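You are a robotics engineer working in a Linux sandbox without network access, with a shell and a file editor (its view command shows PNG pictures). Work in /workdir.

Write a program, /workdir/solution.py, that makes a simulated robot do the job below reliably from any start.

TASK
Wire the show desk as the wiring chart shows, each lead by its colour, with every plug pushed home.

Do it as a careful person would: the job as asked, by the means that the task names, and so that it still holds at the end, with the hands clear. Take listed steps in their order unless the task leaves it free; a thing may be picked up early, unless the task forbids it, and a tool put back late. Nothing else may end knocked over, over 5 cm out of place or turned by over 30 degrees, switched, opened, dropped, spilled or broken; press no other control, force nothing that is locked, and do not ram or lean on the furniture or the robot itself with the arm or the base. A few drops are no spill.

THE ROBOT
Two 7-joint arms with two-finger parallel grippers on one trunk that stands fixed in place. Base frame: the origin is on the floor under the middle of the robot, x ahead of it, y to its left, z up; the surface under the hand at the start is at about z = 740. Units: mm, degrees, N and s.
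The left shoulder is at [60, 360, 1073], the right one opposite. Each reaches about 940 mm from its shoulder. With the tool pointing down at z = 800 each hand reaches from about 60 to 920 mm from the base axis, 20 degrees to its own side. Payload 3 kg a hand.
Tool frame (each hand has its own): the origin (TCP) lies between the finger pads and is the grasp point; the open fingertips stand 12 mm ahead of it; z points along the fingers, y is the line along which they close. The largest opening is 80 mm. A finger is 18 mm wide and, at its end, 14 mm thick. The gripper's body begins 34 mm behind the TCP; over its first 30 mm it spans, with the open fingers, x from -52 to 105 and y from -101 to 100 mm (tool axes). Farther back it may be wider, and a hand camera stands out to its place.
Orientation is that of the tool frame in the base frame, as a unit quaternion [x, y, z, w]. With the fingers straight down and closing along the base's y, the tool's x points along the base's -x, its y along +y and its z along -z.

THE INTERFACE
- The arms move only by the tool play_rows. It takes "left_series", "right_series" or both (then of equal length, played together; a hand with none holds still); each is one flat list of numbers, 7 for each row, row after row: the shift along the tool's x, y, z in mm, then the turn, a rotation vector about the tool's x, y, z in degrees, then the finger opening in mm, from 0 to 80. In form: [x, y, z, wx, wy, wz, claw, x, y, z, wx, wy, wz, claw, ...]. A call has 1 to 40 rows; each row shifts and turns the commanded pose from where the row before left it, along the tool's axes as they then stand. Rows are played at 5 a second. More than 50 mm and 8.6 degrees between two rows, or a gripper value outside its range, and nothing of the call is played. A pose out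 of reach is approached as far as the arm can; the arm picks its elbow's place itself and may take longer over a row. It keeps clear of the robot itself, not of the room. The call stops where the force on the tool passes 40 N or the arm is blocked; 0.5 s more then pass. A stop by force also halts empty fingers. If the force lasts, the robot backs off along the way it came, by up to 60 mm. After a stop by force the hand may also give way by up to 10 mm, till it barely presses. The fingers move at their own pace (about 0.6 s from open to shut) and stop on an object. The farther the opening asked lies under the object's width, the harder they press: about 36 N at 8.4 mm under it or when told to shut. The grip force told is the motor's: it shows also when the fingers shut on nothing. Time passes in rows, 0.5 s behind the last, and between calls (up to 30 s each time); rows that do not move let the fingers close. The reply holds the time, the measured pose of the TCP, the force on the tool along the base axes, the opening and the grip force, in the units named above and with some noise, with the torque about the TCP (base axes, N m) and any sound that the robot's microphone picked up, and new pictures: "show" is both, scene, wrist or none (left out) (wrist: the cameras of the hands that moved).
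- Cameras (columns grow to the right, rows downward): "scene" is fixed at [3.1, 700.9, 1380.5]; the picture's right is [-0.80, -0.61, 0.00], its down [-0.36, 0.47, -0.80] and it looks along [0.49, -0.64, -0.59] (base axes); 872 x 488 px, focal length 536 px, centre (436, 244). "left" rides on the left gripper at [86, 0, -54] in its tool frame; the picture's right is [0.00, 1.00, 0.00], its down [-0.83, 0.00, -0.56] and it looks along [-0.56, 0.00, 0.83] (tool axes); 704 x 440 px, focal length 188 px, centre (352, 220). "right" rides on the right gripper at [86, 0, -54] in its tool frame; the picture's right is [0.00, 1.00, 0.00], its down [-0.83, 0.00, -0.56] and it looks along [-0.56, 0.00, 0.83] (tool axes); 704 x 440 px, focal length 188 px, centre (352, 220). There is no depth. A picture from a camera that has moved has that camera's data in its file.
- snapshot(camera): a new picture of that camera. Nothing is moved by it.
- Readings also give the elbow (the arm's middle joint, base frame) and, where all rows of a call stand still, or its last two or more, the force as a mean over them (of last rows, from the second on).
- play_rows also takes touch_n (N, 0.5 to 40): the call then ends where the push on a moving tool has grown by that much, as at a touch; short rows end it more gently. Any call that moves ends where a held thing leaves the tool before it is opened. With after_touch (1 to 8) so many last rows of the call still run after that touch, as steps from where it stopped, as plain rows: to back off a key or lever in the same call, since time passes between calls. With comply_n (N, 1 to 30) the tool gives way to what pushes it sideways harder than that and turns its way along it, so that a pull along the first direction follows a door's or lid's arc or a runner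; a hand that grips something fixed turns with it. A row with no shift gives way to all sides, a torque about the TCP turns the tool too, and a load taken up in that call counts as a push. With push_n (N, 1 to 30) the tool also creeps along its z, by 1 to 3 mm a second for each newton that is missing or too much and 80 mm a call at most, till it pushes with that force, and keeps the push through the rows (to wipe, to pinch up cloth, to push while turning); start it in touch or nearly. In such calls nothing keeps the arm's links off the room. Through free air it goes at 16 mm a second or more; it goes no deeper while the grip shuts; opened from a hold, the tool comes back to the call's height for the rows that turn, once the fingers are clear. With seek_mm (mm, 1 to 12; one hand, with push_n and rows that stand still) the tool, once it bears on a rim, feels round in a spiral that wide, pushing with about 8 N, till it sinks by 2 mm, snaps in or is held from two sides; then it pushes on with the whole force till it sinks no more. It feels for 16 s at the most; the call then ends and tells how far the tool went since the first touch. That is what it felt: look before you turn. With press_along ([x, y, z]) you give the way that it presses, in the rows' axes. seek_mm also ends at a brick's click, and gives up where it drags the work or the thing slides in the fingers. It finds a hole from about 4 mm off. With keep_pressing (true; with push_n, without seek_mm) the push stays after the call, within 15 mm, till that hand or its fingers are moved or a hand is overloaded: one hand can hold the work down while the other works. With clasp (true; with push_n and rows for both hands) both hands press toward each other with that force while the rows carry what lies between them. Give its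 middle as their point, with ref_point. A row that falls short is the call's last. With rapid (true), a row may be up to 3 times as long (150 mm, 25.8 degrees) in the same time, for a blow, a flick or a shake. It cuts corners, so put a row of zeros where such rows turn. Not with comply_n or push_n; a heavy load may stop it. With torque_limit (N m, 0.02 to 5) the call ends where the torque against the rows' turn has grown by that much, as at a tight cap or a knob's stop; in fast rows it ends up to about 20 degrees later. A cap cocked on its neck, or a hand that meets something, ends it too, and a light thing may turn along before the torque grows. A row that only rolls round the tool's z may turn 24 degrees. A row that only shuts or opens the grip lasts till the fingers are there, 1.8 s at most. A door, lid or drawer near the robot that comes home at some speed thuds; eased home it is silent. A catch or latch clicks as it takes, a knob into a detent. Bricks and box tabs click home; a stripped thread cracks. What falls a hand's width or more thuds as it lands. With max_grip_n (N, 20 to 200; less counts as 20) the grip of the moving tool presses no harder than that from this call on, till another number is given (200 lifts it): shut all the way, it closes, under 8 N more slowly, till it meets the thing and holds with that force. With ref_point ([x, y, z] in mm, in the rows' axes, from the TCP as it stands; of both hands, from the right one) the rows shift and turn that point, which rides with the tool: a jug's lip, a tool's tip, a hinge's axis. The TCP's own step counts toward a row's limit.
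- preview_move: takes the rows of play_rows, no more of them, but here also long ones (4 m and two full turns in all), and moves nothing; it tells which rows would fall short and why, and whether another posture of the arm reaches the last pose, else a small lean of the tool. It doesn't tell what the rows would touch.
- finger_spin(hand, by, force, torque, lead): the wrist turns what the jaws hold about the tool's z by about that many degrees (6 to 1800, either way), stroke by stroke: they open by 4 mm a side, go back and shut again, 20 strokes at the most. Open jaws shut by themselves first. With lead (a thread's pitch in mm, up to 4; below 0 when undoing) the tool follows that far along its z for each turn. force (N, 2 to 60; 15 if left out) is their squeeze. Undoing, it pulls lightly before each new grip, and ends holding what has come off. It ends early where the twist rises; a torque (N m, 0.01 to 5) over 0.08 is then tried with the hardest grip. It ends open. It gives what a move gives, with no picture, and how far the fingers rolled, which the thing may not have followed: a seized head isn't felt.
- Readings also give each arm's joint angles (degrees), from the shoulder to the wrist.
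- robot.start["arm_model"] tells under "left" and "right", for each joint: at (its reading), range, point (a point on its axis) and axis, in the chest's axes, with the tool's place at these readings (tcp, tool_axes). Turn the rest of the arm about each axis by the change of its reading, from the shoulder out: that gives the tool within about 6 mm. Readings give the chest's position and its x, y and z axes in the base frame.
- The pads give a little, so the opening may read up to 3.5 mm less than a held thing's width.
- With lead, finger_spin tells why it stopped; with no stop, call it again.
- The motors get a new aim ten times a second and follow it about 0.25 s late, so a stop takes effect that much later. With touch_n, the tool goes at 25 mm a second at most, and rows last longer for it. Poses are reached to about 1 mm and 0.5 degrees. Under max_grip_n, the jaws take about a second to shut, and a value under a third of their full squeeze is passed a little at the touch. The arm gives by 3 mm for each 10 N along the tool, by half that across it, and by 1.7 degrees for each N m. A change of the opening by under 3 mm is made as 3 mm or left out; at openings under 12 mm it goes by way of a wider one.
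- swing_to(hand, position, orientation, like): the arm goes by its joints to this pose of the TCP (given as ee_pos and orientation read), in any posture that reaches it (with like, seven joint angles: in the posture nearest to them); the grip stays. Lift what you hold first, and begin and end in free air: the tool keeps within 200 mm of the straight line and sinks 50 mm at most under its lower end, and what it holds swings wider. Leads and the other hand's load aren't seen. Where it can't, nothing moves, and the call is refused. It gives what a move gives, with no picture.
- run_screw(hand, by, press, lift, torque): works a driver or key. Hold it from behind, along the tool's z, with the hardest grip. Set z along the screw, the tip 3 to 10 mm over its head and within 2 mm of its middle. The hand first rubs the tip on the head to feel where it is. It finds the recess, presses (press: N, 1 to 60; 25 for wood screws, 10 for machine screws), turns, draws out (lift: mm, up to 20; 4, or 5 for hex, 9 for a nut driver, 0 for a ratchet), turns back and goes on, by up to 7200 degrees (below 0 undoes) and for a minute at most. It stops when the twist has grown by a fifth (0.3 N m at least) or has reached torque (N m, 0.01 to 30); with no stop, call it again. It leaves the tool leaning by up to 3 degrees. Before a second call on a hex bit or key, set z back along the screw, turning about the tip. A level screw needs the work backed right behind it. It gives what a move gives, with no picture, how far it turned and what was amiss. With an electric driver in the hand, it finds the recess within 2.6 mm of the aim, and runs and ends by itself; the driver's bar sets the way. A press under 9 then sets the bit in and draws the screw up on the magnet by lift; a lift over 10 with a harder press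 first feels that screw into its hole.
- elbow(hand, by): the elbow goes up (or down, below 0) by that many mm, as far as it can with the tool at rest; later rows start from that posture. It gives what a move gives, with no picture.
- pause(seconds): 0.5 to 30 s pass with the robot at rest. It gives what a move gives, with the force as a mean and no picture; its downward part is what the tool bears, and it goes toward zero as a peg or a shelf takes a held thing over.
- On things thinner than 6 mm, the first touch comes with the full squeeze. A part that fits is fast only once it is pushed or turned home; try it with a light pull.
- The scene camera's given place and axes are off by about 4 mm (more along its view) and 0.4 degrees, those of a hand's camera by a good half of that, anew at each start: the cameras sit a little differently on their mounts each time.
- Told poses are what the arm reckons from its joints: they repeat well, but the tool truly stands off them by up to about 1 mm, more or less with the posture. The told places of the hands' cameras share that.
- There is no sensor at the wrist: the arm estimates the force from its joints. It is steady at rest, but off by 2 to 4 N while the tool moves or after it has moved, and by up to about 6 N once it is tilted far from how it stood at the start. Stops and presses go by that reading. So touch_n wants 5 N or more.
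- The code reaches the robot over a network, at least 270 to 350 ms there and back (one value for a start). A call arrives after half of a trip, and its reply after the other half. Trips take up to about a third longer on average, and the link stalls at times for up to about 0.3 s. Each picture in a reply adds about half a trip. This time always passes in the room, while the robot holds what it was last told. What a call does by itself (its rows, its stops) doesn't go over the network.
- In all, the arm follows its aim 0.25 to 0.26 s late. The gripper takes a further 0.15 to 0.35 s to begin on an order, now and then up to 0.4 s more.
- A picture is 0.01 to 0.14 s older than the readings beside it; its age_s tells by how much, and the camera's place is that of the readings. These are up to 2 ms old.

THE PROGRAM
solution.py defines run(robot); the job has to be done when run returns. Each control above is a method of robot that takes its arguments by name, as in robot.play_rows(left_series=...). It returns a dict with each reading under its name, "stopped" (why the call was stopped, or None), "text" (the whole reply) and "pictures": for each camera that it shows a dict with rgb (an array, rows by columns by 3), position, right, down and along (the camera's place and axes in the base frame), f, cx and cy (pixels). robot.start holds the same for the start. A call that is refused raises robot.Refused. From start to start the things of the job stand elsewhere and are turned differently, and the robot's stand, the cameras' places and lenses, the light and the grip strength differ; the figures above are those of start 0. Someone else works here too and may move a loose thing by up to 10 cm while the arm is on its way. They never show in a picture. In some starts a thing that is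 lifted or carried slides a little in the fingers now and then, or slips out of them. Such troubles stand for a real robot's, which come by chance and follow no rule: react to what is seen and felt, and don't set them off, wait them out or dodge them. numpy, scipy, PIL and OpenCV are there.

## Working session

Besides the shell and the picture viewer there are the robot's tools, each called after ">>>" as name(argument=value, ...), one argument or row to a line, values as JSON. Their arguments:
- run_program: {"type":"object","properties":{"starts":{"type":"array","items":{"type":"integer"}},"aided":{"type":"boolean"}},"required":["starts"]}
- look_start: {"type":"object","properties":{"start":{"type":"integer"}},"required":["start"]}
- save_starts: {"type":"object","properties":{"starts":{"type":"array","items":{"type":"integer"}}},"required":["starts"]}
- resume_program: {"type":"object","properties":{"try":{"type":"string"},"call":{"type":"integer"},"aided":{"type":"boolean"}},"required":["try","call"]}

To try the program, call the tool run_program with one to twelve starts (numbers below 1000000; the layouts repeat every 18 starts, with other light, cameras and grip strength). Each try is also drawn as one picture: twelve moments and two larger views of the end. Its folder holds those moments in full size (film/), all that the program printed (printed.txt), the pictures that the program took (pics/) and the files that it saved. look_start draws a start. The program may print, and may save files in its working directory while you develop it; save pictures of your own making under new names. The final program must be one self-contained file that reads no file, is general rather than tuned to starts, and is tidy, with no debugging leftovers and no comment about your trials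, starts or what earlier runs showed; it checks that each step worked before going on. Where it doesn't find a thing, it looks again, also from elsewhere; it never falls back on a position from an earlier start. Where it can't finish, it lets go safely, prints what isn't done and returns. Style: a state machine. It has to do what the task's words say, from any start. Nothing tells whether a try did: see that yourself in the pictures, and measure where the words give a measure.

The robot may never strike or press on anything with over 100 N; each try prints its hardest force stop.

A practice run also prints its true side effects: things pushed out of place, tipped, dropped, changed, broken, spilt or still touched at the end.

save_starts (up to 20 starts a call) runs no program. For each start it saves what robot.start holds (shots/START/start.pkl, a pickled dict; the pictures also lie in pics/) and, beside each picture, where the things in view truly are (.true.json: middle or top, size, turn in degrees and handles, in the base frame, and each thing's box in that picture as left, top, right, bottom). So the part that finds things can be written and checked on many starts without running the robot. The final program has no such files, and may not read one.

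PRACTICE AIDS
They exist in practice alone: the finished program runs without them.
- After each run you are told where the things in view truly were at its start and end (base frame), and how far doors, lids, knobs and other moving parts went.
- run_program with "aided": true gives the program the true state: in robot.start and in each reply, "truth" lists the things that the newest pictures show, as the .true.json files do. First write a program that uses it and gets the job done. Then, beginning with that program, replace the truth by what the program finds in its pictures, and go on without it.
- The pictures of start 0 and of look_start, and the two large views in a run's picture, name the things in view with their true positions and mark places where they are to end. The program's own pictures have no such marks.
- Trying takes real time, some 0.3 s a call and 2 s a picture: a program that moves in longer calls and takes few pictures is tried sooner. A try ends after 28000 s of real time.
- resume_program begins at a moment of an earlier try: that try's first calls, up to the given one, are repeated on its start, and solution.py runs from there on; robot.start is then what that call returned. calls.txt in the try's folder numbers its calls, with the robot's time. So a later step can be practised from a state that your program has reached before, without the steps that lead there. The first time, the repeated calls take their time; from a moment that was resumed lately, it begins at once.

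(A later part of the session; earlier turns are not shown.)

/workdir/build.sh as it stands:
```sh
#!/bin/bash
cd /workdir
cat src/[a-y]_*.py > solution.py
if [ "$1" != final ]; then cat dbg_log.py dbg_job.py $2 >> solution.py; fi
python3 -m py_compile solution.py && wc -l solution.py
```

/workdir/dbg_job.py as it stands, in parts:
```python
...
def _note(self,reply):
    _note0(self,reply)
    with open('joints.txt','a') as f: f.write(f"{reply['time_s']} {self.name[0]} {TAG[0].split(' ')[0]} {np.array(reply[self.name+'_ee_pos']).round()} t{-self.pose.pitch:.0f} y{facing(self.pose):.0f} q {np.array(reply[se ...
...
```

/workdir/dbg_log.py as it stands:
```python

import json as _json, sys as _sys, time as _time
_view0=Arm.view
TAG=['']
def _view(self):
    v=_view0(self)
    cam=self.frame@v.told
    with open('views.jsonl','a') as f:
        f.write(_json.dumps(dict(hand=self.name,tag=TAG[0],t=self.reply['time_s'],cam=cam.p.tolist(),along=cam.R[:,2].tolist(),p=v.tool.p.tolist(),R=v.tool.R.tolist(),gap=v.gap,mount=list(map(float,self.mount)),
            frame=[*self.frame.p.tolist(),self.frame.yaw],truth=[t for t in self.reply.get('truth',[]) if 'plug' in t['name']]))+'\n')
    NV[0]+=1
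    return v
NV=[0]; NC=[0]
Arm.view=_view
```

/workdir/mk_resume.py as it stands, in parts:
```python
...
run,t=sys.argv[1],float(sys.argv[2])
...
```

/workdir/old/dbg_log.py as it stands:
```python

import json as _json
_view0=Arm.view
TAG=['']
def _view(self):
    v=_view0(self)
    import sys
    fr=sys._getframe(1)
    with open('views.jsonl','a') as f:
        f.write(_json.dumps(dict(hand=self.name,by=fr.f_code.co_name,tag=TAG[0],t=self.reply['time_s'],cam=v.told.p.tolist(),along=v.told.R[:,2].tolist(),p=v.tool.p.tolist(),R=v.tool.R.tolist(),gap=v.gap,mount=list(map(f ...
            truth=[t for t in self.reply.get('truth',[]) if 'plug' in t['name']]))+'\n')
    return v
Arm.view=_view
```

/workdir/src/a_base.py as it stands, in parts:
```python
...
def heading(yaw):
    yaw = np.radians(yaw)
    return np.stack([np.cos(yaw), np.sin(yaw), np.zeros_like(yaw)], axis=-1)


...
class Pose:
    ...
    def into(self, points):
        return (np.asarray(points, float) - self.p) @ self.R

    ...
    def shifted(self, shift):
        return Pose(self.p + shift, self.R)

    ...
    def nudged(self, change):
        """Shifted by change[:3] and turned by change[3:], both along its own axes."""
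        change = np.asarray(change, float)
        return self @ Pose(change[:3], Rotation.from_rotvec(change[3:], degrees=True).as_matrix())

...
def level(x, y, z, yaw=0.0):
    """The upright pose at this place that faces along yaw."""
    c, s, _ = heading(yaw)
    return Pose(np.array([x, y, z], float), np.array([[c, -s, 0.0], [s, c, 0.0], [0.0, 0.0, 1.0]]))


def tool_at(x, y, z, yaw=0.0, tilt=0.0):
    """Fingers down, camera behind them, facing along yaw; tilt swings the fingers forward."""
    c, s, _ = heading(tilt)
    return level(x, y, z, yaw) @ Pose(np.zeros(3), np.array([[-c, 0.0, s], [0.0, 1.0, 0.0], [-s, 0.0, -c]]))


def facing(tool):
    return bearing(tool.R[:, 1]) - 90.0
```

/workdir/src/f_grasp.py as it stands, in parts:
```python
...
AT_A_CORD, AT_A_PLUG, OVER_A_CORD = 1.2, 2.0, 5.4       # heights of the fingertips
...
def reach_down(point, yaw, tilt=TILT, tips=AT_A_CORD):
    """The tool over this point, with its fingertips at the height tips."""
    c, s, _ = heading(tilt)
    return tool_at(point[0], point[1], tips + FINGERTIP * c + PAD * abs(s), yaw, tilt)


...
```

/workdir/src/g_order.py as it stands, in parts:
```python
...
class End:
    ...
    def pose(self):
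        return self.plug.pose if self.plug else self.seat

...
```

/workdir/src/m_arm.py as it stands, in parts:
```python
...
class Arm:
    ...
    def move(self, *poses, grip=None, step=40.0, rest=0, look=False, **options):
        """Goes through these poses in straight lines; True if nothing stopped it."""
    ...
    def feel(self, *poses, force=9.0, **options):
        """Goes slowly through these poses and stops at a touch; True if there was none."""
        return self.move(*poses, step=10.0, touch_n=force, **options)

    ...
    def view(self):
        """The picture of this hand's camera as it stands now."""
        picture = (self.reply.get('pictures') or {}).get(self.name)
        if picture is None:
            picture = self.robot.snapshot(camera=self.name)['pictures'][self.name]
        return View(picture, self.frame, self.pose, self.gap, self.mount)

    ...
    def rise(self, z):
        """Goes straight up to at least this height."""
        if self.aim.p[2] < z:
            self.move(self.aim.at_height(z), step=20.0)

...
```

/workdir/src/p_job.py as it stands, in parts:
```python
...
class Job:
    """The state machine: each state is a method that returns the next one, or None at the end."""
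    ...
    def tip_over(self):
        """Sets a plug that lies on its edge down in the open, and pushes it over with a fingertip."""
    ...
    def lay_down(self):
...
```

View /workdir/v/a.png

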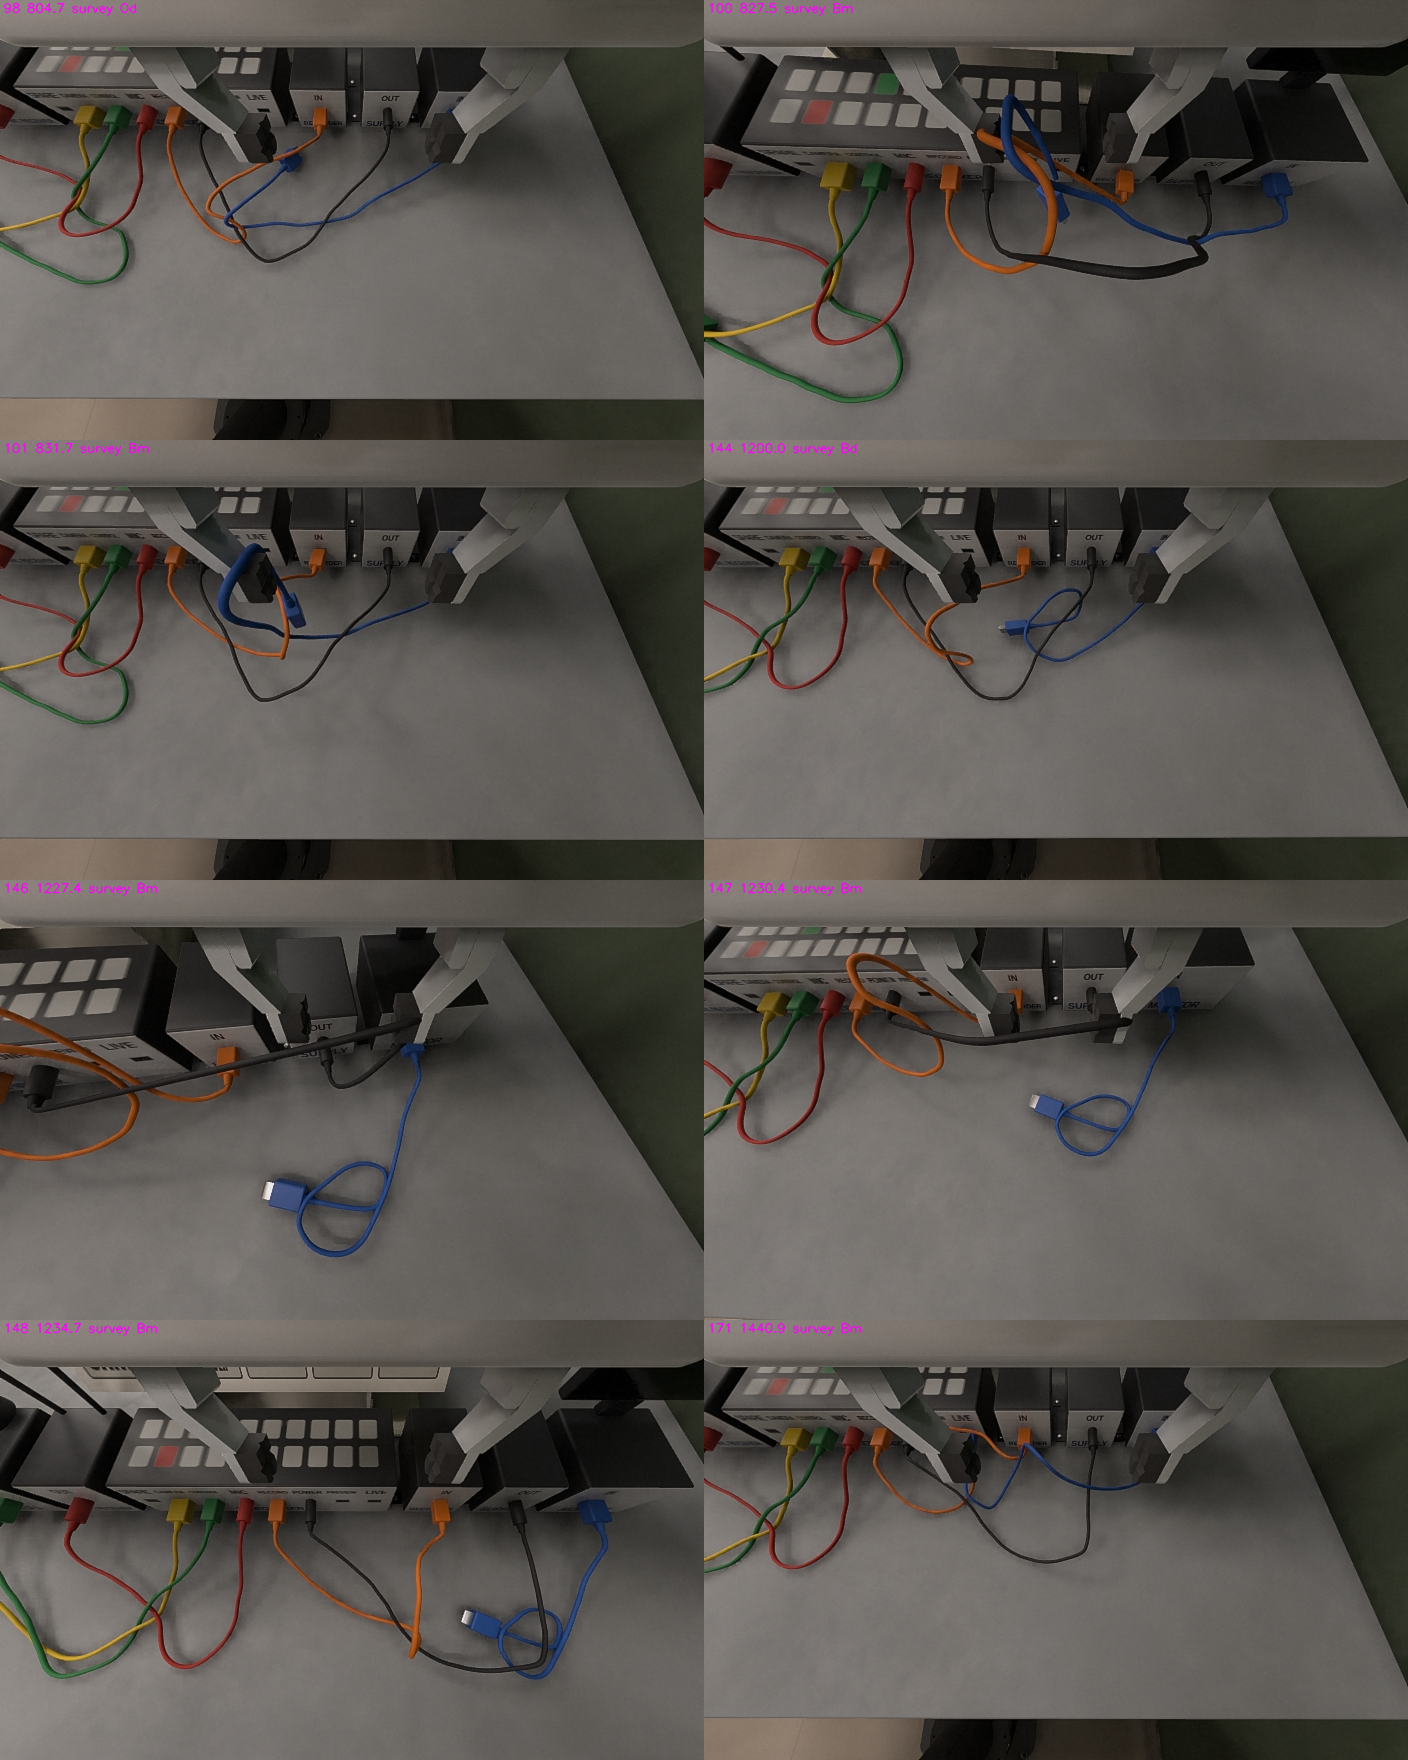

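```bash
cd /workdir && cat > exp_tip.py <<'E'
def _tip(self):
    arm,end=self.arm,self.end
    def show(tag):
        r=self.robot.play_rows(left_series=[0,0,0,0,0,0,arm.grip],show='wrist'); arm._note(r); arm.view()
        T=[t for t in r.get('truth',[]) if 'green plug' in t['name'] and t['centre'][1]>100]
        print(tag,arm.pose.p.round(1),arm.gap,[(arm.frame.into(t['centre']).round().tolist(),t['yaw'],t['tilt'],t['foot_top_z']) for t in T])
    show('held')
    yaw=facing(arm.aim); side=heading(yaw+90)
    arm.move(arm.aim.shifted([0,0,8]),step=8); arm.feel(arm.aim.shifted(45*heading(yaw)))
    base=reach_down(arm.aim.p,yaw,tips=AT_A_PLUG); arm.feel(base.shifted([0,0,1.5])); show('moved')
    arm.move(grip=30,rest=2); show('open')
    for way in (1,-1,-1,1):
        here=arm.aim
        for y,z in ((6, 6.0), (15, 7.5), (21,8.5),(27, 10.0)):
            arm.move(here.shifted(way*y*side+[0,0,z]),step=3.0,touch_n=9.0); show(f'{way} {y}')
        arm.move(here.shifted(way*19*side+[0,0,10]),step=3.0); arm.move(arm.aim.shifted([0,0,20])); show('off')
        T=[t for t in arm.reply['truth'] if 'green plug' in t['name'] and t['centre'][1]>100][0]
        p=arm.frame.into(T['centre'])-3*heading(yaw)
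        arm.move(reach_down(p,yaw,tips=20)); arm.feel(reach_down(p,yaw,tips=3.5))
    return None
Job.tip_over=_tip; Job.tip_over.__name__='tip_over'
E
python3 mk_resume.py 021_start55 927.4 exp_tip.py
```

```text
1602 solution.py
['386 927.4 s play_rows\n'] ['Bd', 'Bm', 'Gm', 'Kd', 'Km', 'Od', 'Om', 'Rd', 'Rm', 'Yd', 'Ym'] l
```

>>> resume_program(
  try="021_start55",
  call=386,
  aided=true,
)

```text
start 55: the program ran to its end; ended at 1053 s after 77 calls; force stops 0; side effects: none; picture: runs/022_start55/film.png
truly, at the start (base frame, mm): yellow lead middle [386.0, 191.0, 744.0]; yellow plug middle [508.0, 209.0, 746.0], turned -97.0 degrees; yellow plug middle [513.0, 150.0, 746.0], turned -93.0 degrees; green lead middle [363.0, 262.0, 744.0]; green plug middle [490.0, 310.0, 747.0], turned -79.0 degrees; green plug middle [485.0, 253.0, 747.0], turned -82.0 degrees; red lead middle [398.0, -25.0, 743.0]; red plug middle [502.0, 56.0, 747.0], turned -65.0 degrees; red plug middle [527.0, 2.0, 747.0], turned -65.0 degrees; orange lead middle [313.0, -148.0, 744.0]; orange plug middle [447.0, -145.0, 746.0], turned -102.0 degrees; orange plug middle [421.0, -202.0, 747.0], turned -99.0 degrees; black lead middle [408.0, -154.0, 744.0]; black plug middle [507.0, -70.0, 746.0], turned -62.0 degrees; black plug middle [532.0, -125.0, 746.0], turned -64.0 degrees; blue lead middle [425.0, -259.0, 743.0]
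truly, at the end (base frame, mm): yellow lead middle [476.0, 217.0, 753.0]; yellow plug middle [580.0, 347.0, 772.0], turned -89.0 degrees; yellow plug middle [580.0, 90.0, 772.0], turned -90.0 degrees; green lead middle [437.0, 112.0, 766.0]; green plug middle [582.0, 52.0, 772.0], turned -90.0 degrees; green plug middle [404.0, 272.0, 748.0], turned 106.0 degrees; red lead middle [473.0, 111.0, 757.0]; red plug middle [591.0, 210.0, 772.0], turned -90.0 degrees; red plug middle [591.0, 14.0, 772.0], turned -90.0 degrees; orange lead middle [465.0, -123.0, 755.0]; orange plug middle [580.0, -24.0, 773.0], turned -90.0 degrees; orange plug middle [580.0, -215.0, 772.0], turned -90.0 degrees; black lead middle [472.0, -186.0, 754.0]; black plug middle [581.0, -62.0, 772.0], turned -90.0 degrees; black plug middle [581.0, -305.0, 772.0], turned -90.0 degrees; blue lead middle [474.0, -270.0, 754.0]
held [-194.8  279.5   19.3] 12.9 [([-195.0, 282.0, 8.0], -54.0, 90, [740.0, 756.0])]
moved [-203.4  323.3   19.8] 12.9 [([-203.0, 325.0, 9.0], -79.0, 87, [739.0, 758.0])]
open [-203.3  323.2   19.8] 30.0 [([-201.0, 323.0, 8.0], 95.0, 90, [740.0, 756.0])]
1 6 [-208.6  321.4   25.6] 30.0 [([-202.0, 323.0, 8.0], 105.0, 90, [740.0, 756.0])]
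1 15 [-217.8  320.7   27.5] 30.0 [([-211.0, 319.0, 8.0], 33.0, 90, [740.0, 757.0])]
1 21 [-223.2  319.4   28.5] 30.0 [([-215.0, 316.0, 8.0], 38.0, 90, [740.0, 757.0])]
1 27 [-228.8  318.2   29.9] 30.0 [([-219.0, 313.0, 9.0], 43.0, 90, [740.0, 758.0])]
off [-221.7  320.    49.8] 30.0 [([-210.0, 319.0, 8.0], 98.0, 90, [740.0, 756.0])]
-1 6 [-204.1  317.7   22.4] 30.0 [([-209.0, 320.0, 8.0], 102.0, 90, [740.0, 756.0])]
-1 15 [-194.8  319.3   24.4] 30.0 [([-201.0, 323.0, 8.0], 100.0, 90, [740.0, 756.0])]
-1 21 [-188.4  320.5   25.1] 30.0 [([-196.0, 324.0, 8.0], 94.0, 90, [740.0, 756.0])]
-1 27 [-183.   321.3   26.8] 30.0 [([-191.0, 325.0, 8.0], 104.0, 90, [740.0, 756.0])]
off [-191.3  320.5   46.8] 30.0 [([-191.0, 325.0, 8.0], 104.0, 90, [740.0, 756.0])]
-1 6 [-184.6  323.9   23. ] 30.0 [([-191.0, 325.0, 8.0], 104.0, 90, [740.0, 756.0])]
-1 15 [-175.9  326.1   24.8] 30.0 [([-183.0, 326.0, 8.0], 99.0, 90, [740.0, 756.0])]
-1 21 [-170.1  327.2   25.7] 30.0 [([-177.0, 327.0, 8.0], 95.0, 90, [740.0, 756.0])]
-1 27 [-164.2  327.6   27. ] 30.0 [([-170.0, 327.0, 8.0], 63.0, 90, [740.0, 756.0])]
off [-172.1  326.3   46.5] 30.0 [([-170.0, 327.0, 8.0], 63.0, 90, [740.0, 756.0])]
1 6 [-175.8  323.6   22.4] 30.0 [([-170.0, 327.0, 8.0], 62.0, 90, [740.0, 756.0])]
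1 15 [-184.1  322.4   24. ] 30.0 [([-177.0, 326.0, 8.0], 72.0, 90, [740.0, 756.0])]
1 21 [-190.4  321.4   25.2] 30.0 [([-183.0, 325.0, 8.0], 88.0, 90, [740.0, 756.0])]
1 27 [-196.2  320.    26.5] 30.0 [([-190.0, 324.0, 8.0], 106.0, 90, [740.0, 756.0])]
off [-188.1  321.9   46.8] 30.0 [([-190.0, 324.0, 8.0], 106.0, 90, [740.0, 756.0])]
left: ['Gd']
```

```bash
cd /workdir && cat > exp_tip.py <<'E'
def _tip(self):
    arm,end=self.arm,self.end
    def show(tag):
        F=arm.reply['left_force']; st=arm.reply['stopped']
        r=self.robot.play_rows(left_series=[0,0,0,0,0,0,arm.grip],show='wrist'); arm._note(r); arm.view()
        T=[t for t in r.get('truth',[]) if 'green plug' in t['name'] and t['centre'][1]>100]
        print(tag,arm.pose.p.round(1),F,str(st)[:20],[(arm.frame.into(t['centre']).round().tolist(),t['yaw'],t['tilt'],t['foot_top_z']) for t in T])
    self.lay_down(); show('laid')
    kind=end.plug.kind; way=WAY
    middle=(arm.pose@self.held).p
    arm.move(grip=30,rest=2); show('open')
    def at(y,z): return reach_down(middle+[0,way*y,0],0,0.0,z)
    arm.move(at(0,kind.width+5),at(3-15,kind.width+5),step=8); show('over')
    arm.feel(at(-12,kind.width-2),force=6); show('down')
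    for y,z in ((-8,14.5),(-3,14),(2,12),(6,9)):
        arm.move(at(y,z),step=2); show(f'roll {y}')
    arm.move(at(10,9),step=3); show('clear')
    arm.rise(60); show('up')
    return self.let_go
WAY=1
Job.tip_over=_tip; Job.tip_over.__name__='tip_over'
MAX_TRIES=3
E
python3 mk_resume.py 021_start55 927.4 exp_tip.py
```

```text
1603 solution.py
['386 927.4 s play_rows\n'] ['Bd', 'Bm', 'Gm', 'Kd', 'Km', 'Od', 'Om', 'Rd', 'Rm', 'Yd', 'Ym'] l
```

>>> resume_program(
  try="021_start55",
  call=386,
  aided=true,
)

```text
start 55: the program ran to its end; ended at 1162 s after 122 calls; force stops 0; side effects: none; picture: runs/023_start55/film.png
truly, at the start (base frame, mm): yellow lead middle [386.0, 191.0, 744.0]; yellow plug middle [508.0, 209.0, 746.0], turned -97.0 degrees; yellow plug middle [513.0, 150.0, 746.0], turned -93.0 degrees; green lead middle [363.0, 262.0, 744.0]; green plug middle [490.0, 310.0, 747.0], turned -79.0 degrees; green plug middle [485.0, 253.0, 747.0], turned -82.0 degrees; red lead middle [398.0, -25.0, 743.0]; red plug middle [502.0, 56.0, 747.0], turned -65.0 degrees; red plug middle [527.0, 2.0, 747.0], turned -65.0 degrees; orange lead middle [313.0, -148.0, 744.0]; orange plug middle [447.0, -145.0, 746.0], turned -102.0 degrees; orange plug middle [421.0, -202.0, 747.0], turned -99.0 degrees; black lead middle [408.0, -154.0, 744.0]; black plug middle [507.0, -70.0, 746.0], turned -62.0 degrees; black plug middle [532.0, -125.0, 746.0], turned -64.0 degrees; blue lead middle [425.0, -259.0, 743.0]
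truly, at the end (base frame, mm): yellow lead middle [475.0, 217.0, 754.0]; yellow plug middle [580.0, 347.0, 772.0], turned -89.0 degrees; yellow plug middle [580.0, 90.0, 772.0], turned -91.0 degrees; green lead middle [441.0, 162.0, 763.0]; green plug middle [582.0, 52.0, 772.0], turned -91.0 degrees; green plug middle [421.0, 343.0, 749.0], turned -115.0 degrees; red lead middle [473.0, 112.0, 757.0]; red plug middle [591.0, 210.0, 772.0], turned -90.0 degrees; red plug middle [591.0, 14.0, 772.0], turned -90.0 degrees; orange lead middle [465.0, -123.0, 755.0]; orange plug middle [580.0, -24.0, 773.0], turned -90.0 degrees; orange plug middle [580.0, -215.0, 772.0], turned -90.0 degrees; black lead middle [472.0, -186.0, 754.0]; black plug middle [581.0, -62.0, 772.0], turned -90.0 degrees; black plug middle [581.0, -305.0, 772.0], turned -90.0 degrees; blue lead middle [474.0, -270.0, 754.0]
0.2, 0.1, -0.4] None [([-158.0, 386.0, 10.0], -138.0, 79, [737.0, 763.0])]
roll 6 [-170.   383.1   20.5] [-0.2, 0.4, -0.3] None [([-157.0, 391.0, 9.0], -137.0, 83, [738.0, 761.0])]
clear [-169.9  386.8   20.6] [0.0, -0.3, -0.2] None [([-157.0, 395.0, 9.0], -137.0, 83, [738.0, 761.0])]
up [-169.6  386.9   59.1] [0.2, -0.6, -0.4] None [([-178.0, 401.0, 9.0], -107.0, 85, [739.0, 759.0])]
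laid [-172.8  377.2   16. ] [0.0, 1.0, 0.8] None [([-168.0, 377.0, 8.0], 173.0, 89, [740.0, 757.0])]
open [-172.8  377.    14.9] [0.4, 0.3, -0.3] None [([-160.0, 384.0, 9.0], -51.0, 90, [740.0, 757.0])]
over [-170.2  365.3   33.2] [0.7, 0.4, -2.2] None [([-161.0, 372.0, 15.0], -176.0, 68, [736.0, 774.0])]
down [-170.1  365.5   26.3] [-1.1, -0.1, -0.3] None [([-159.0, 372.0, 12.0], -157.0, 75, [737.0, 767.0])]
roll -8 [-169.5  369.6   26.5] [-0.3, -0.3, 0.3] None [([-159.0, 376.0, 12.0], -154.0, 75, [737.0, 767.0])]
roll -3 [-169.5  374.4   26.4] [0.2, 0.9, -0.4] None [([-159.0, 381.0, 12.0], -154.0, 76, [737.0, 766.0])]
roll 2 [-169.8  379.6   24.1] [-0.7, -0.4, -0.9] None [([-159.0, 386.0, 11.0], -142.0, 78, [737.0, 764.0])]
roll 6 [-169.9  383.5   21.2] [0.1, 1.0, -0.6] None [([-158.0, 391.0, 10.0], -136.0, 81, [738.0, 761.0])]
clear [-170.1  387.1   21.2] [-0.5, 0.5, -1.8] None [([-159.0, 394.0, 10.0], -136.0, 81, [738.0, 761.0])]
up [-169.6  387.2   59.8] [-0.4, 1.3, -0.7] None [([-175.0, 399.0, 9.0], -112.0, 84, [739.0, 760.0])]
laid [-172.5  374.7   15.7] [1.2, 1.0, -0.5] None [([-168.0, 375.0, 9.0], -178.0, 85, [739.0, 759.0])]
open [-172.6  375.    15.6] [0.6, 1.1, -0.5] None [([-162.0, 381.0, 9.0], -50.0, 90, [740.0, 758.0])]
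over [-169.6  363.2   33.2] [0.1, 2.2, -1.0] None [([-162.0, 369.0, 15.0], -176.0, 68, [736.0, 774.0])]
down [-169.8  363.1   26.1] [0.3, 2.1, -0.9] None [([-160.0, 369.0, 12.0], -152.0, 76, [737.0, 766.0])]
roll -8 [-169.3  366.5   26.6] [-1.1, 0.0, -0.1] None [([-160.0, 372.0, 12.0], -155.0, 75, [737.0, 767.0])]
roll -3 [-169.5  371.9   26.6] [0.2, -0.2, -0.9] None [([-160.0, 378.0, 12.0], -156.0, 76, [737.0, 767.0])]
roll 2 [-169.8  376.5   24. ] [0.4, 0.6, -0.2] None [([-160.0, 382.0, 11.0], -142.0, 78, [737.0, 764.0])]
roll 6 [-169.5  380.7   21.2] [0.2, -0.1, 0.1] None [([-159.0, 387.0, 10.0], -136.0, 82, [738.0, 761.0])]
clear [-169.5  384.8   20.9] [-0.7, -0.4, -0.7] None [([-159.0, 391.0, 10.0], -136.0, 82, [738.0, 761.0])]
up [-169.6  384.7   60. ] [0.4, 0.5, -0.9] None [([-173.0, 395.0, 9.0], -115.0, 84, [739.0, 760.0])]
left: ['Gd']
```

```bash
cd /workdir && cat > exp_tip.py <<'E'
def _tip(self):
    arm,end=self.arm,self.end
    def show(tag):
        F=arm.reply['left_force']; st=arm.reply['stopped']
        r=self.robot.play_rows(left_series=[0,0,0,0,0,0,arm.grip],show='wrist'); arm._note(r); arm.view()
        T=[t for t in r.get('truth',[]) if 'green plug' in t['name'] and t['centre'][1]>100][0]
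        print(tag,arm.pose.p.round(),np.round(F[2]),str(st)[:9],arm.frame.into(T['centre']).round(),T['yaw'],T['foot_top_z'])
        return arm.frame.into(T['centre'])
    yaw=facing(arm.aim); side=heading(yaw+90); kind=end.plug.kind
    arm.move(arm.aim.shifted([0,0,8]),step=8); arm.feel(arm.aim.shifted(45*heading(yaw)))
    base=reach_down(arm.aim.p,yaw,tips=AT_A_PLUG); arm.feel(base.shifted([0,0,1.5])); show('moved')
    arm.move(grip=30,rest=2); middle=show('open')-2*heading(yaw)
    for way in (1,-1):
        def at(y,z): return reach_down(middle+way*y*side,yaw,0.0,z)
        arm.rise(36); arm.move(at(0,kind.width+5),at(3-15,kind.width+5),step=8)
        arm.feel(at(-12,kind.width-2),force=6); show('down')
        for y,z in ((-8,14.5),(-3,14),(2,12),(6,9)):
            arm.move(at(y,z),step=2); show(f'roll {y}')
        arm.move(at(10,9),step=3)
        arm.rise(60); middle=show('up')-2*heading(yaw)
    return None
Job.tip_over=_tip; Job.tip_over.__name__='tip_over'
E
python3 mk_resume.py 021_start55 927.4 exp_tip.py
```

```text
1603 solution.py
['386 927.4 s play_rows\n'] ['Bd', 'Bm', 'Gm', 'Kd', 'Km', 'Od', 'Om', 'Rd', 'Rm', 'Yd', 'Ym'] l
```

>>> resume_program(
  try="021_start55",
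  call=386,
  aided=true,
)

```text
start 55: the program ran to its end; ended at 1020 s after 53 calls; force stops 0; side effects: none; picture: runs/024_start55/film.png
truly, at the start (base frame, mm): yellow lead middle [386.0, 191.0, 744.0]; yellow plug middle [508.0, 209.0, 746.0], turned -97.0 degrees; yellow plug middle [513.0, 150.0, 746.0], turned -93.0 degrees; green lead middle [363.0, 262.0, 744.0]; green plug middle [490.0, 310.0, 747.0], turned -79.0 degrees; green plug middle [485.0, 253.0, 747.0], turned -82.0 degrees; red lead middle [398.0, -25.0, 743.0]; red plug middle [502.0, 56.0, 747.0], turned -65.0 degrees; red plug middle [527.0, 2.0, 747.0], turned -65.0 degrees; orange lead middle [313.0, -148.0, 744.0]; orange plug middle [447.0, -145.0, 746.0], turned -102.0 degrees; orange plug middle [421.0, -202.0, 747.0], turned -99.0 degrees; black lead middle [408.0, -154.0, 744.0]; black plug middle [507.0, -70.0, 746.0], turned -62.0 degrees; black plug middle [532.0, -125.0, 746.0], turned -64.0 degrees; blue lead middle [425.0, -259.0, 743.0]
truly, at the end (base frame, mm): yellow lead middle [476.0, 217.0, 754.0]; yellow plug middle [580.0, 347.0, 772.0], turned -89.0 degrees; yellow plug middle [580.0, 90.0, 772.0], turned -91.0 degrees; green lead middle [435.0, 112.0, 766.0]; green plug middle [582.0, 52.0, 772.0], turned -90.0 degrees; green plug middle [393.0, 270.0, 748.0], turned 116.0 degrees; red lead middle [473.0, 111.0, 757.0]; red plug middle [591.0, 210.0, 772.0], turned -90.0 degrees; red plug middle [591.0, 14.0, 772.0], turned -90.0 degrees; orange lead middle [465.0, -123.0, 755.0]; orange plug middle [580.0, -24.0, 773.0], turned -90.0 degrees; orange plug middle [580.0, -215.0, 772.0], turned -90.0 degrees; black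 lead middle [472.0, -186.0, 754.0]; black plug middle [581.0, -62.0, 772.0], turned -90.0 degrees; black plug middle [581.0, -305.0, 772.0], turned -90.0 degrees; blue lead middle [474.0, -270.0, 754.0]
moved [-201.  320.   18.] 1.0 stopped i [-202.  326.    8.] -134.0 [740.0, 756.0]
open [-201.  320.   18.] 0.0 None [-200.  324.    8.] 98.0 [740.0, 756.0]
down [-188.  324.   28.] 0.0 stopped i [-200.  324.    8.] 22.0 [740.0, 756.0]
roll -8 [-191.  324.   28.] 6.0 None [-201.  324.    9.] 20.0 [740.0, 758.0]
roll -3 [-198.  323.   23.] 11.0 None [-197.  325.    8.] 94.0 [740.0, 756.0]
roll 2 [-203.  321.   21.] 0.0 None [-197.  324.    8.] 101.0 [740.0, 756.0]
roll 6 [-206.  322.   21.] -0.0 None [-200.  323.    8.] 111.0 [740.0, 756.0]
up [-210.  321.   61.] 0.0 None [-205.  321.    8.] 122.0 [740.0, 756.0]
down [-217.  318.   28.] -0.0 stopped i [-204.  322.    8.] 114.0 [740.0, 756.0]
roll -8 [-214.  318.   29.] 8.0 None [-201.  322.    9.] -158.0 [740.0, 758.0]
roll -3 [-207.  318.   28.] 10.0 None [-199.  322.   10.] -162.0 [739.0, 760.0]
roll 2 [-203.  319.   21.] 16.0 None [-201.  322.    8.] 115.0 [740.0, 756.0]
roll 6 [-202.  318.   16.] -1.0 None [-201.  322.    8.] 131.0 [740.0, 756.0]
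up [-196.  320.   60.] -1.0 None [-201.  322.    8.] 116.0 [740.0, 756.0]
left: ['Gd']
```

```bash
cd /workdir && cat > exp_tip.py <<'E'
def _tip(self):
    arm,end=self.arm,self.end
    def show(tag):
        F=arm.reply['left_force']; st=arm.reply['stopped']
        r=self.robot.play_rows(left_series=[0,0,0,0,0,0,arm.grip],show='both'); arm._note(r); arm.view()
        T=[t for t in r.get('truth',[]) if 'green plug' in t['name'] and t['centre'][1]>100][0]
        L=[t for t in r.get('truth',[]) if 'green lead' in t['name']][0]
        print(tag,arm.pose.p.round(),np.round(F[2]),str(st)[:9],arm.frame.into(T['centre']).round(),T['yaw'],T['foot_top_z'],L.get('foot_top_z'))
        return arm.frame.into(T['centre'])
    arm.rise(80)
    yaw=70
    def at(z,roll): return level(-150,350,z,yaw).nudged([0,0,0,roll,0,0])@tool_at(0,0,0,0,8)
    arm.move(at(110,0),step=20); show('up')
    arm.move(at(115,ROLL/2),at(115,ROLL),step=20); show('rolled')
    arm.move(at(78,np.sign(ROLL)*60),step=10); show('low')
    arm.move(grip=40,rest=3); show('open')
    arm.move(at(120,np.sign(ROLL)*60),at(120,0),step=20); show('off')
    N[0]+=1; globals()['ROLL']=-ROLL
    return self.survey if N[0]<2 else None
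ROLL=90; N=[0]
Job.tip_over=_tip; Job.tip_over.__name__='tip_over'
E
python3 mk_resume.py 021_start55 927.4 exp_tip.py
```

```text
1602 solution.py
['386 927.4 s play_rows\n'] ['Bd', 'Bm', 'Gm', 'Kd', 'Km', 'Od', 'Om', 'Rd', 'Rm', 'Yd', 'Ym'] l
```

>>> resume_program(
  try="021_start55",
  call=386,
  aided=true,
)

```text
start 55: the program ran to its end; ended at 1037 s after 50 calls; force stops 0; side effects: none; picture: runs/025_start55/film.png
truly, at the start (base frame, mm): yellow lead middle [386.0, 191.0, 744.0]; yellow plug middle [508.0, 209.0, 746.0], turned -97.0 degrees; yellow plug middle [513.0, 150.0, 746.0], turned -93.0 degrees; green lead middle [363.0, 262.0, 744.0]; green plug middle [490.0, 310.0, 747.0], turned -79.0 degrees; green plug middle [485.0, 253.0, 747.0], turned -82.0 degrees; red lead middle [398.0, -25.0, 743.0]; red plug middle [502.0, 56.0, 747.0], turned -65.0 degrees; red plug middle [527.0, 2.0, 747.0], turned -65.0 degrees; orange lead middle [313.0, -148.0, 744.0]; orange plug middle [447.0, -145.0, 746.0], turned -102.0 degrees; orange plug middle [421.0, -202.0, 747.0], turned -99.0 degrees; black lead middle [408.0, -154.0, 744.0]; black plug middle [507.0, -70.0, 746.0], turned -62.0 degrees; black plug middle [532.0, -125.0, 746.0], turned -64.0 degrees; blue lead middle [425.0, -259.0, 743.0]
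truly, at the end (base frame, mm): yellow lead middle [476.0, 216.0, 753.0]; yellow plug middle [580.0, 347.0, 772.0], turned -89.0 degrees; yellow plug middle [580.0, 90.0, 772.0], turned -91.0 degrees; green lead middle [455.0, 146.0, 763.0]; green plug middle [582.0, 52.0, 772.0], turned -90.0 degrees; green plug middle [470.0, 316.0, 748.0], turned 170.0 degrees; red lead middle [473.0, 112.0, 757.0]; red plug middle [591.0, 210.0, 772.0], turned -90.0 degrees; red plug middle [591.0, 14.0, 772.0], turned -90.0 degrees; orange lead middle [465.0, -123.0, 755.0]; orange plug middle [580.0, -24.0, 773.0], turned -90.0 degrees; orange plug middle [580.0, -215.0, 772.0], turned -90.0 degrees; black lead middle [472.0, -186.0, 754.0]; black plug middle [581.0, -62.0, 772.0], turned -90.0 degrees; black plug middle [581.0, -305.0, 772.0], turned -90.0 degrees; blue lead middle [474.0, -270.0, 754.0]
up [-150.  350.  110.] -1.0 None [-147.  356.   99.] -108.0 [831.0, 848.0] None
rolled [-164.  351.  120.] -4.0 stopped i [-171.  361.  118.] 161.0 [850.0, 866.0] None
low [-150.  350.   78.] -2.0 None [-156.  359.   73.] 161.0 [802.0, 823.0] None
open [-150.  350.   78.] -2.0 None [-169.  357.    8.] 164.0 [740.0, 756.0] None
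off [-150.  350.  120.] -1.0 None [-169.  357.    8.] 164.0 [740.0, 756.0] None
up [-150.  350.  110.] -1.0 None [-148.  355.  102.] 165.0 [834.0, 850.0] None
rolled [-149.  349.  115.] -3.0 None [-141.  352.  110.] -20.0 [840.0, 861.0] None
low [-149.  349.  115.] -3.0 None [-141.  352.  110.] -20.0 [840.0, 861.0] None
open [-150.  349.  115.] -3.0 None [-124.  368.    8.] 170.0 [740.0, 756.0] None
off [-150.  350.  116.] -3.0 None [-124.  368.    8.] 170.0 [740.0, 756.0] None
left: ['Gd']
```

```bash
cd /workdir && ls && wc -l src/*.py && cat build.sh && cat lg.sh lg2.sh summ.sh
```

```text
__pycache__
build.sh
cm.py
dbg_job.py
dbg_log.py
dev.py
exp_elbow.py
exp_fin.py
exp_roll.py
exp_skew.py
exp_tip.py
kin.py
lay.py
layouts.pkl
lg.sh
lg2.sh
lib0.py
mk_resume.py
mont.py
old
picks.py
pics
runs
shots
solution.py
src
start0
summ.sh
sv.py
t1.py
t10.py
t11.py
t12.py
t2.py
t3.py
t4.py
t5.py
t6.py
t7.py
t8.py
t9.py
t_blk.py
t_cases.py
t_cross.py
t_drag.py
t_elb.py
t_end.py
t_hook.py
t_lay.py
t_m.py
t_plan.py
t_reg.py
t_seat.py
t_seat2.py
t_tl.py
t_tr.py
t_tugs.py
util.py
v
  130 src/a_base.py
  123 src/b_view.py
  139 src/c_desk.py
  164 src/d_plug.py
  152 src/e_cords.py
  182 src/f_grasp.py
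  146 src/g_order.py
  126 src/m_arm.py
  341 src/p_job.py
 1503 total
#!/bin/bash
cd /workdir
cat src/[a-y]_*.py > solution.py
if [ "$1" != final ]; then cat dbg_log.py dbg_job.py $2 >> solution.py; fi
python3 -m py_compile solution.py && wc -l solution.py
#!/bin/bash
# compact log: lg.sh run [from to]
grep -v -e 'fit hover' -e 'choose cpu' -e 'find_' runs/$1/log.txt | sed -E -e 's/ cpu [0-9.]*//' -e 's/stopped in row [0-9]+ \((left|right) hand\)//' -e 's/,(1\.00|0\.9[0-9])\)/)/g' -e 's/ \| ([a-z]{3}[-+][0-9.]+\/[0-9.]+\/[0-9.]+ ?)* *->/ ->/' -e 's/ -> (choose|pick|lift|let_go)$//' -e 's/the force on the tool changed by as much as was asked.*/TOUCH/' -e 's/ +/ /g' | awk -v a=${2:-0} -v b=${3:-99999} '{t=($1 ~ /^[0-9.]+$/)?$1:t; if(t>=a && t<=b) print}' | cut -c1-220
#!/bin/bash
# very compact log
./lg.sh "$@" | grep -v -e ' pick tcp.*gap [0-9.]*$' -e "heard: snap" -e 'push tcp.*standoff -\?[01]\.[0-9]$' -e 'fit hand.* m \(1.00\|0.[89]\)' -e 'leant' | sed -E -e 's/ at \[[^]]*\]//' -e 's/ gap [0-9]+ cost 0.00//' -e 's/ tilt 8 / /' -e 's/ survey v/ v/' -e 's/ choose / > /' -e 's/ [A-Z][md]=//g' | cut -c1-180
#!/bin/bash
# per-run event counts and odd lines
for r in runs/$1_*; do
 echo "== ${r#runs/} $(tail -2 $r/log.txt | head -1 | cut -d' ' -f1)s tugs=$(grep -c ' tug tcp' $r/log.txt) under=$(grep -c UNDER $r/log.txt) retreat=$(grep -c RETREAT $r/log.txt) tip=$(grep -c 'tip_over tcp' $r/log.txt) repush=$(grep -c 'square_up tcp' $r/log.txt) lay=$(grep -c 'lay_down tcp' $r/log.txt) missed=$(grep -c 'pick tcp.*let_go' $r/log.txt) doubt=$(grep -c 'pick tcp.*survey' $r/log.txt) search=$(grep -c 'survey v.*-> survey' $r/log.txt) $(tail -1 $r/log.txt)"
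 grep '!' $r/log.txt | grep -v -e 'heard: snap' | sed -E -e 's/stopped in row [0-9]+ \((left|right) hand\)//' -e 's/the force on the tool changed by as much as was asked.*/TOUCH/' -e 's/ +/ /g' | cut -c1-130
done
```

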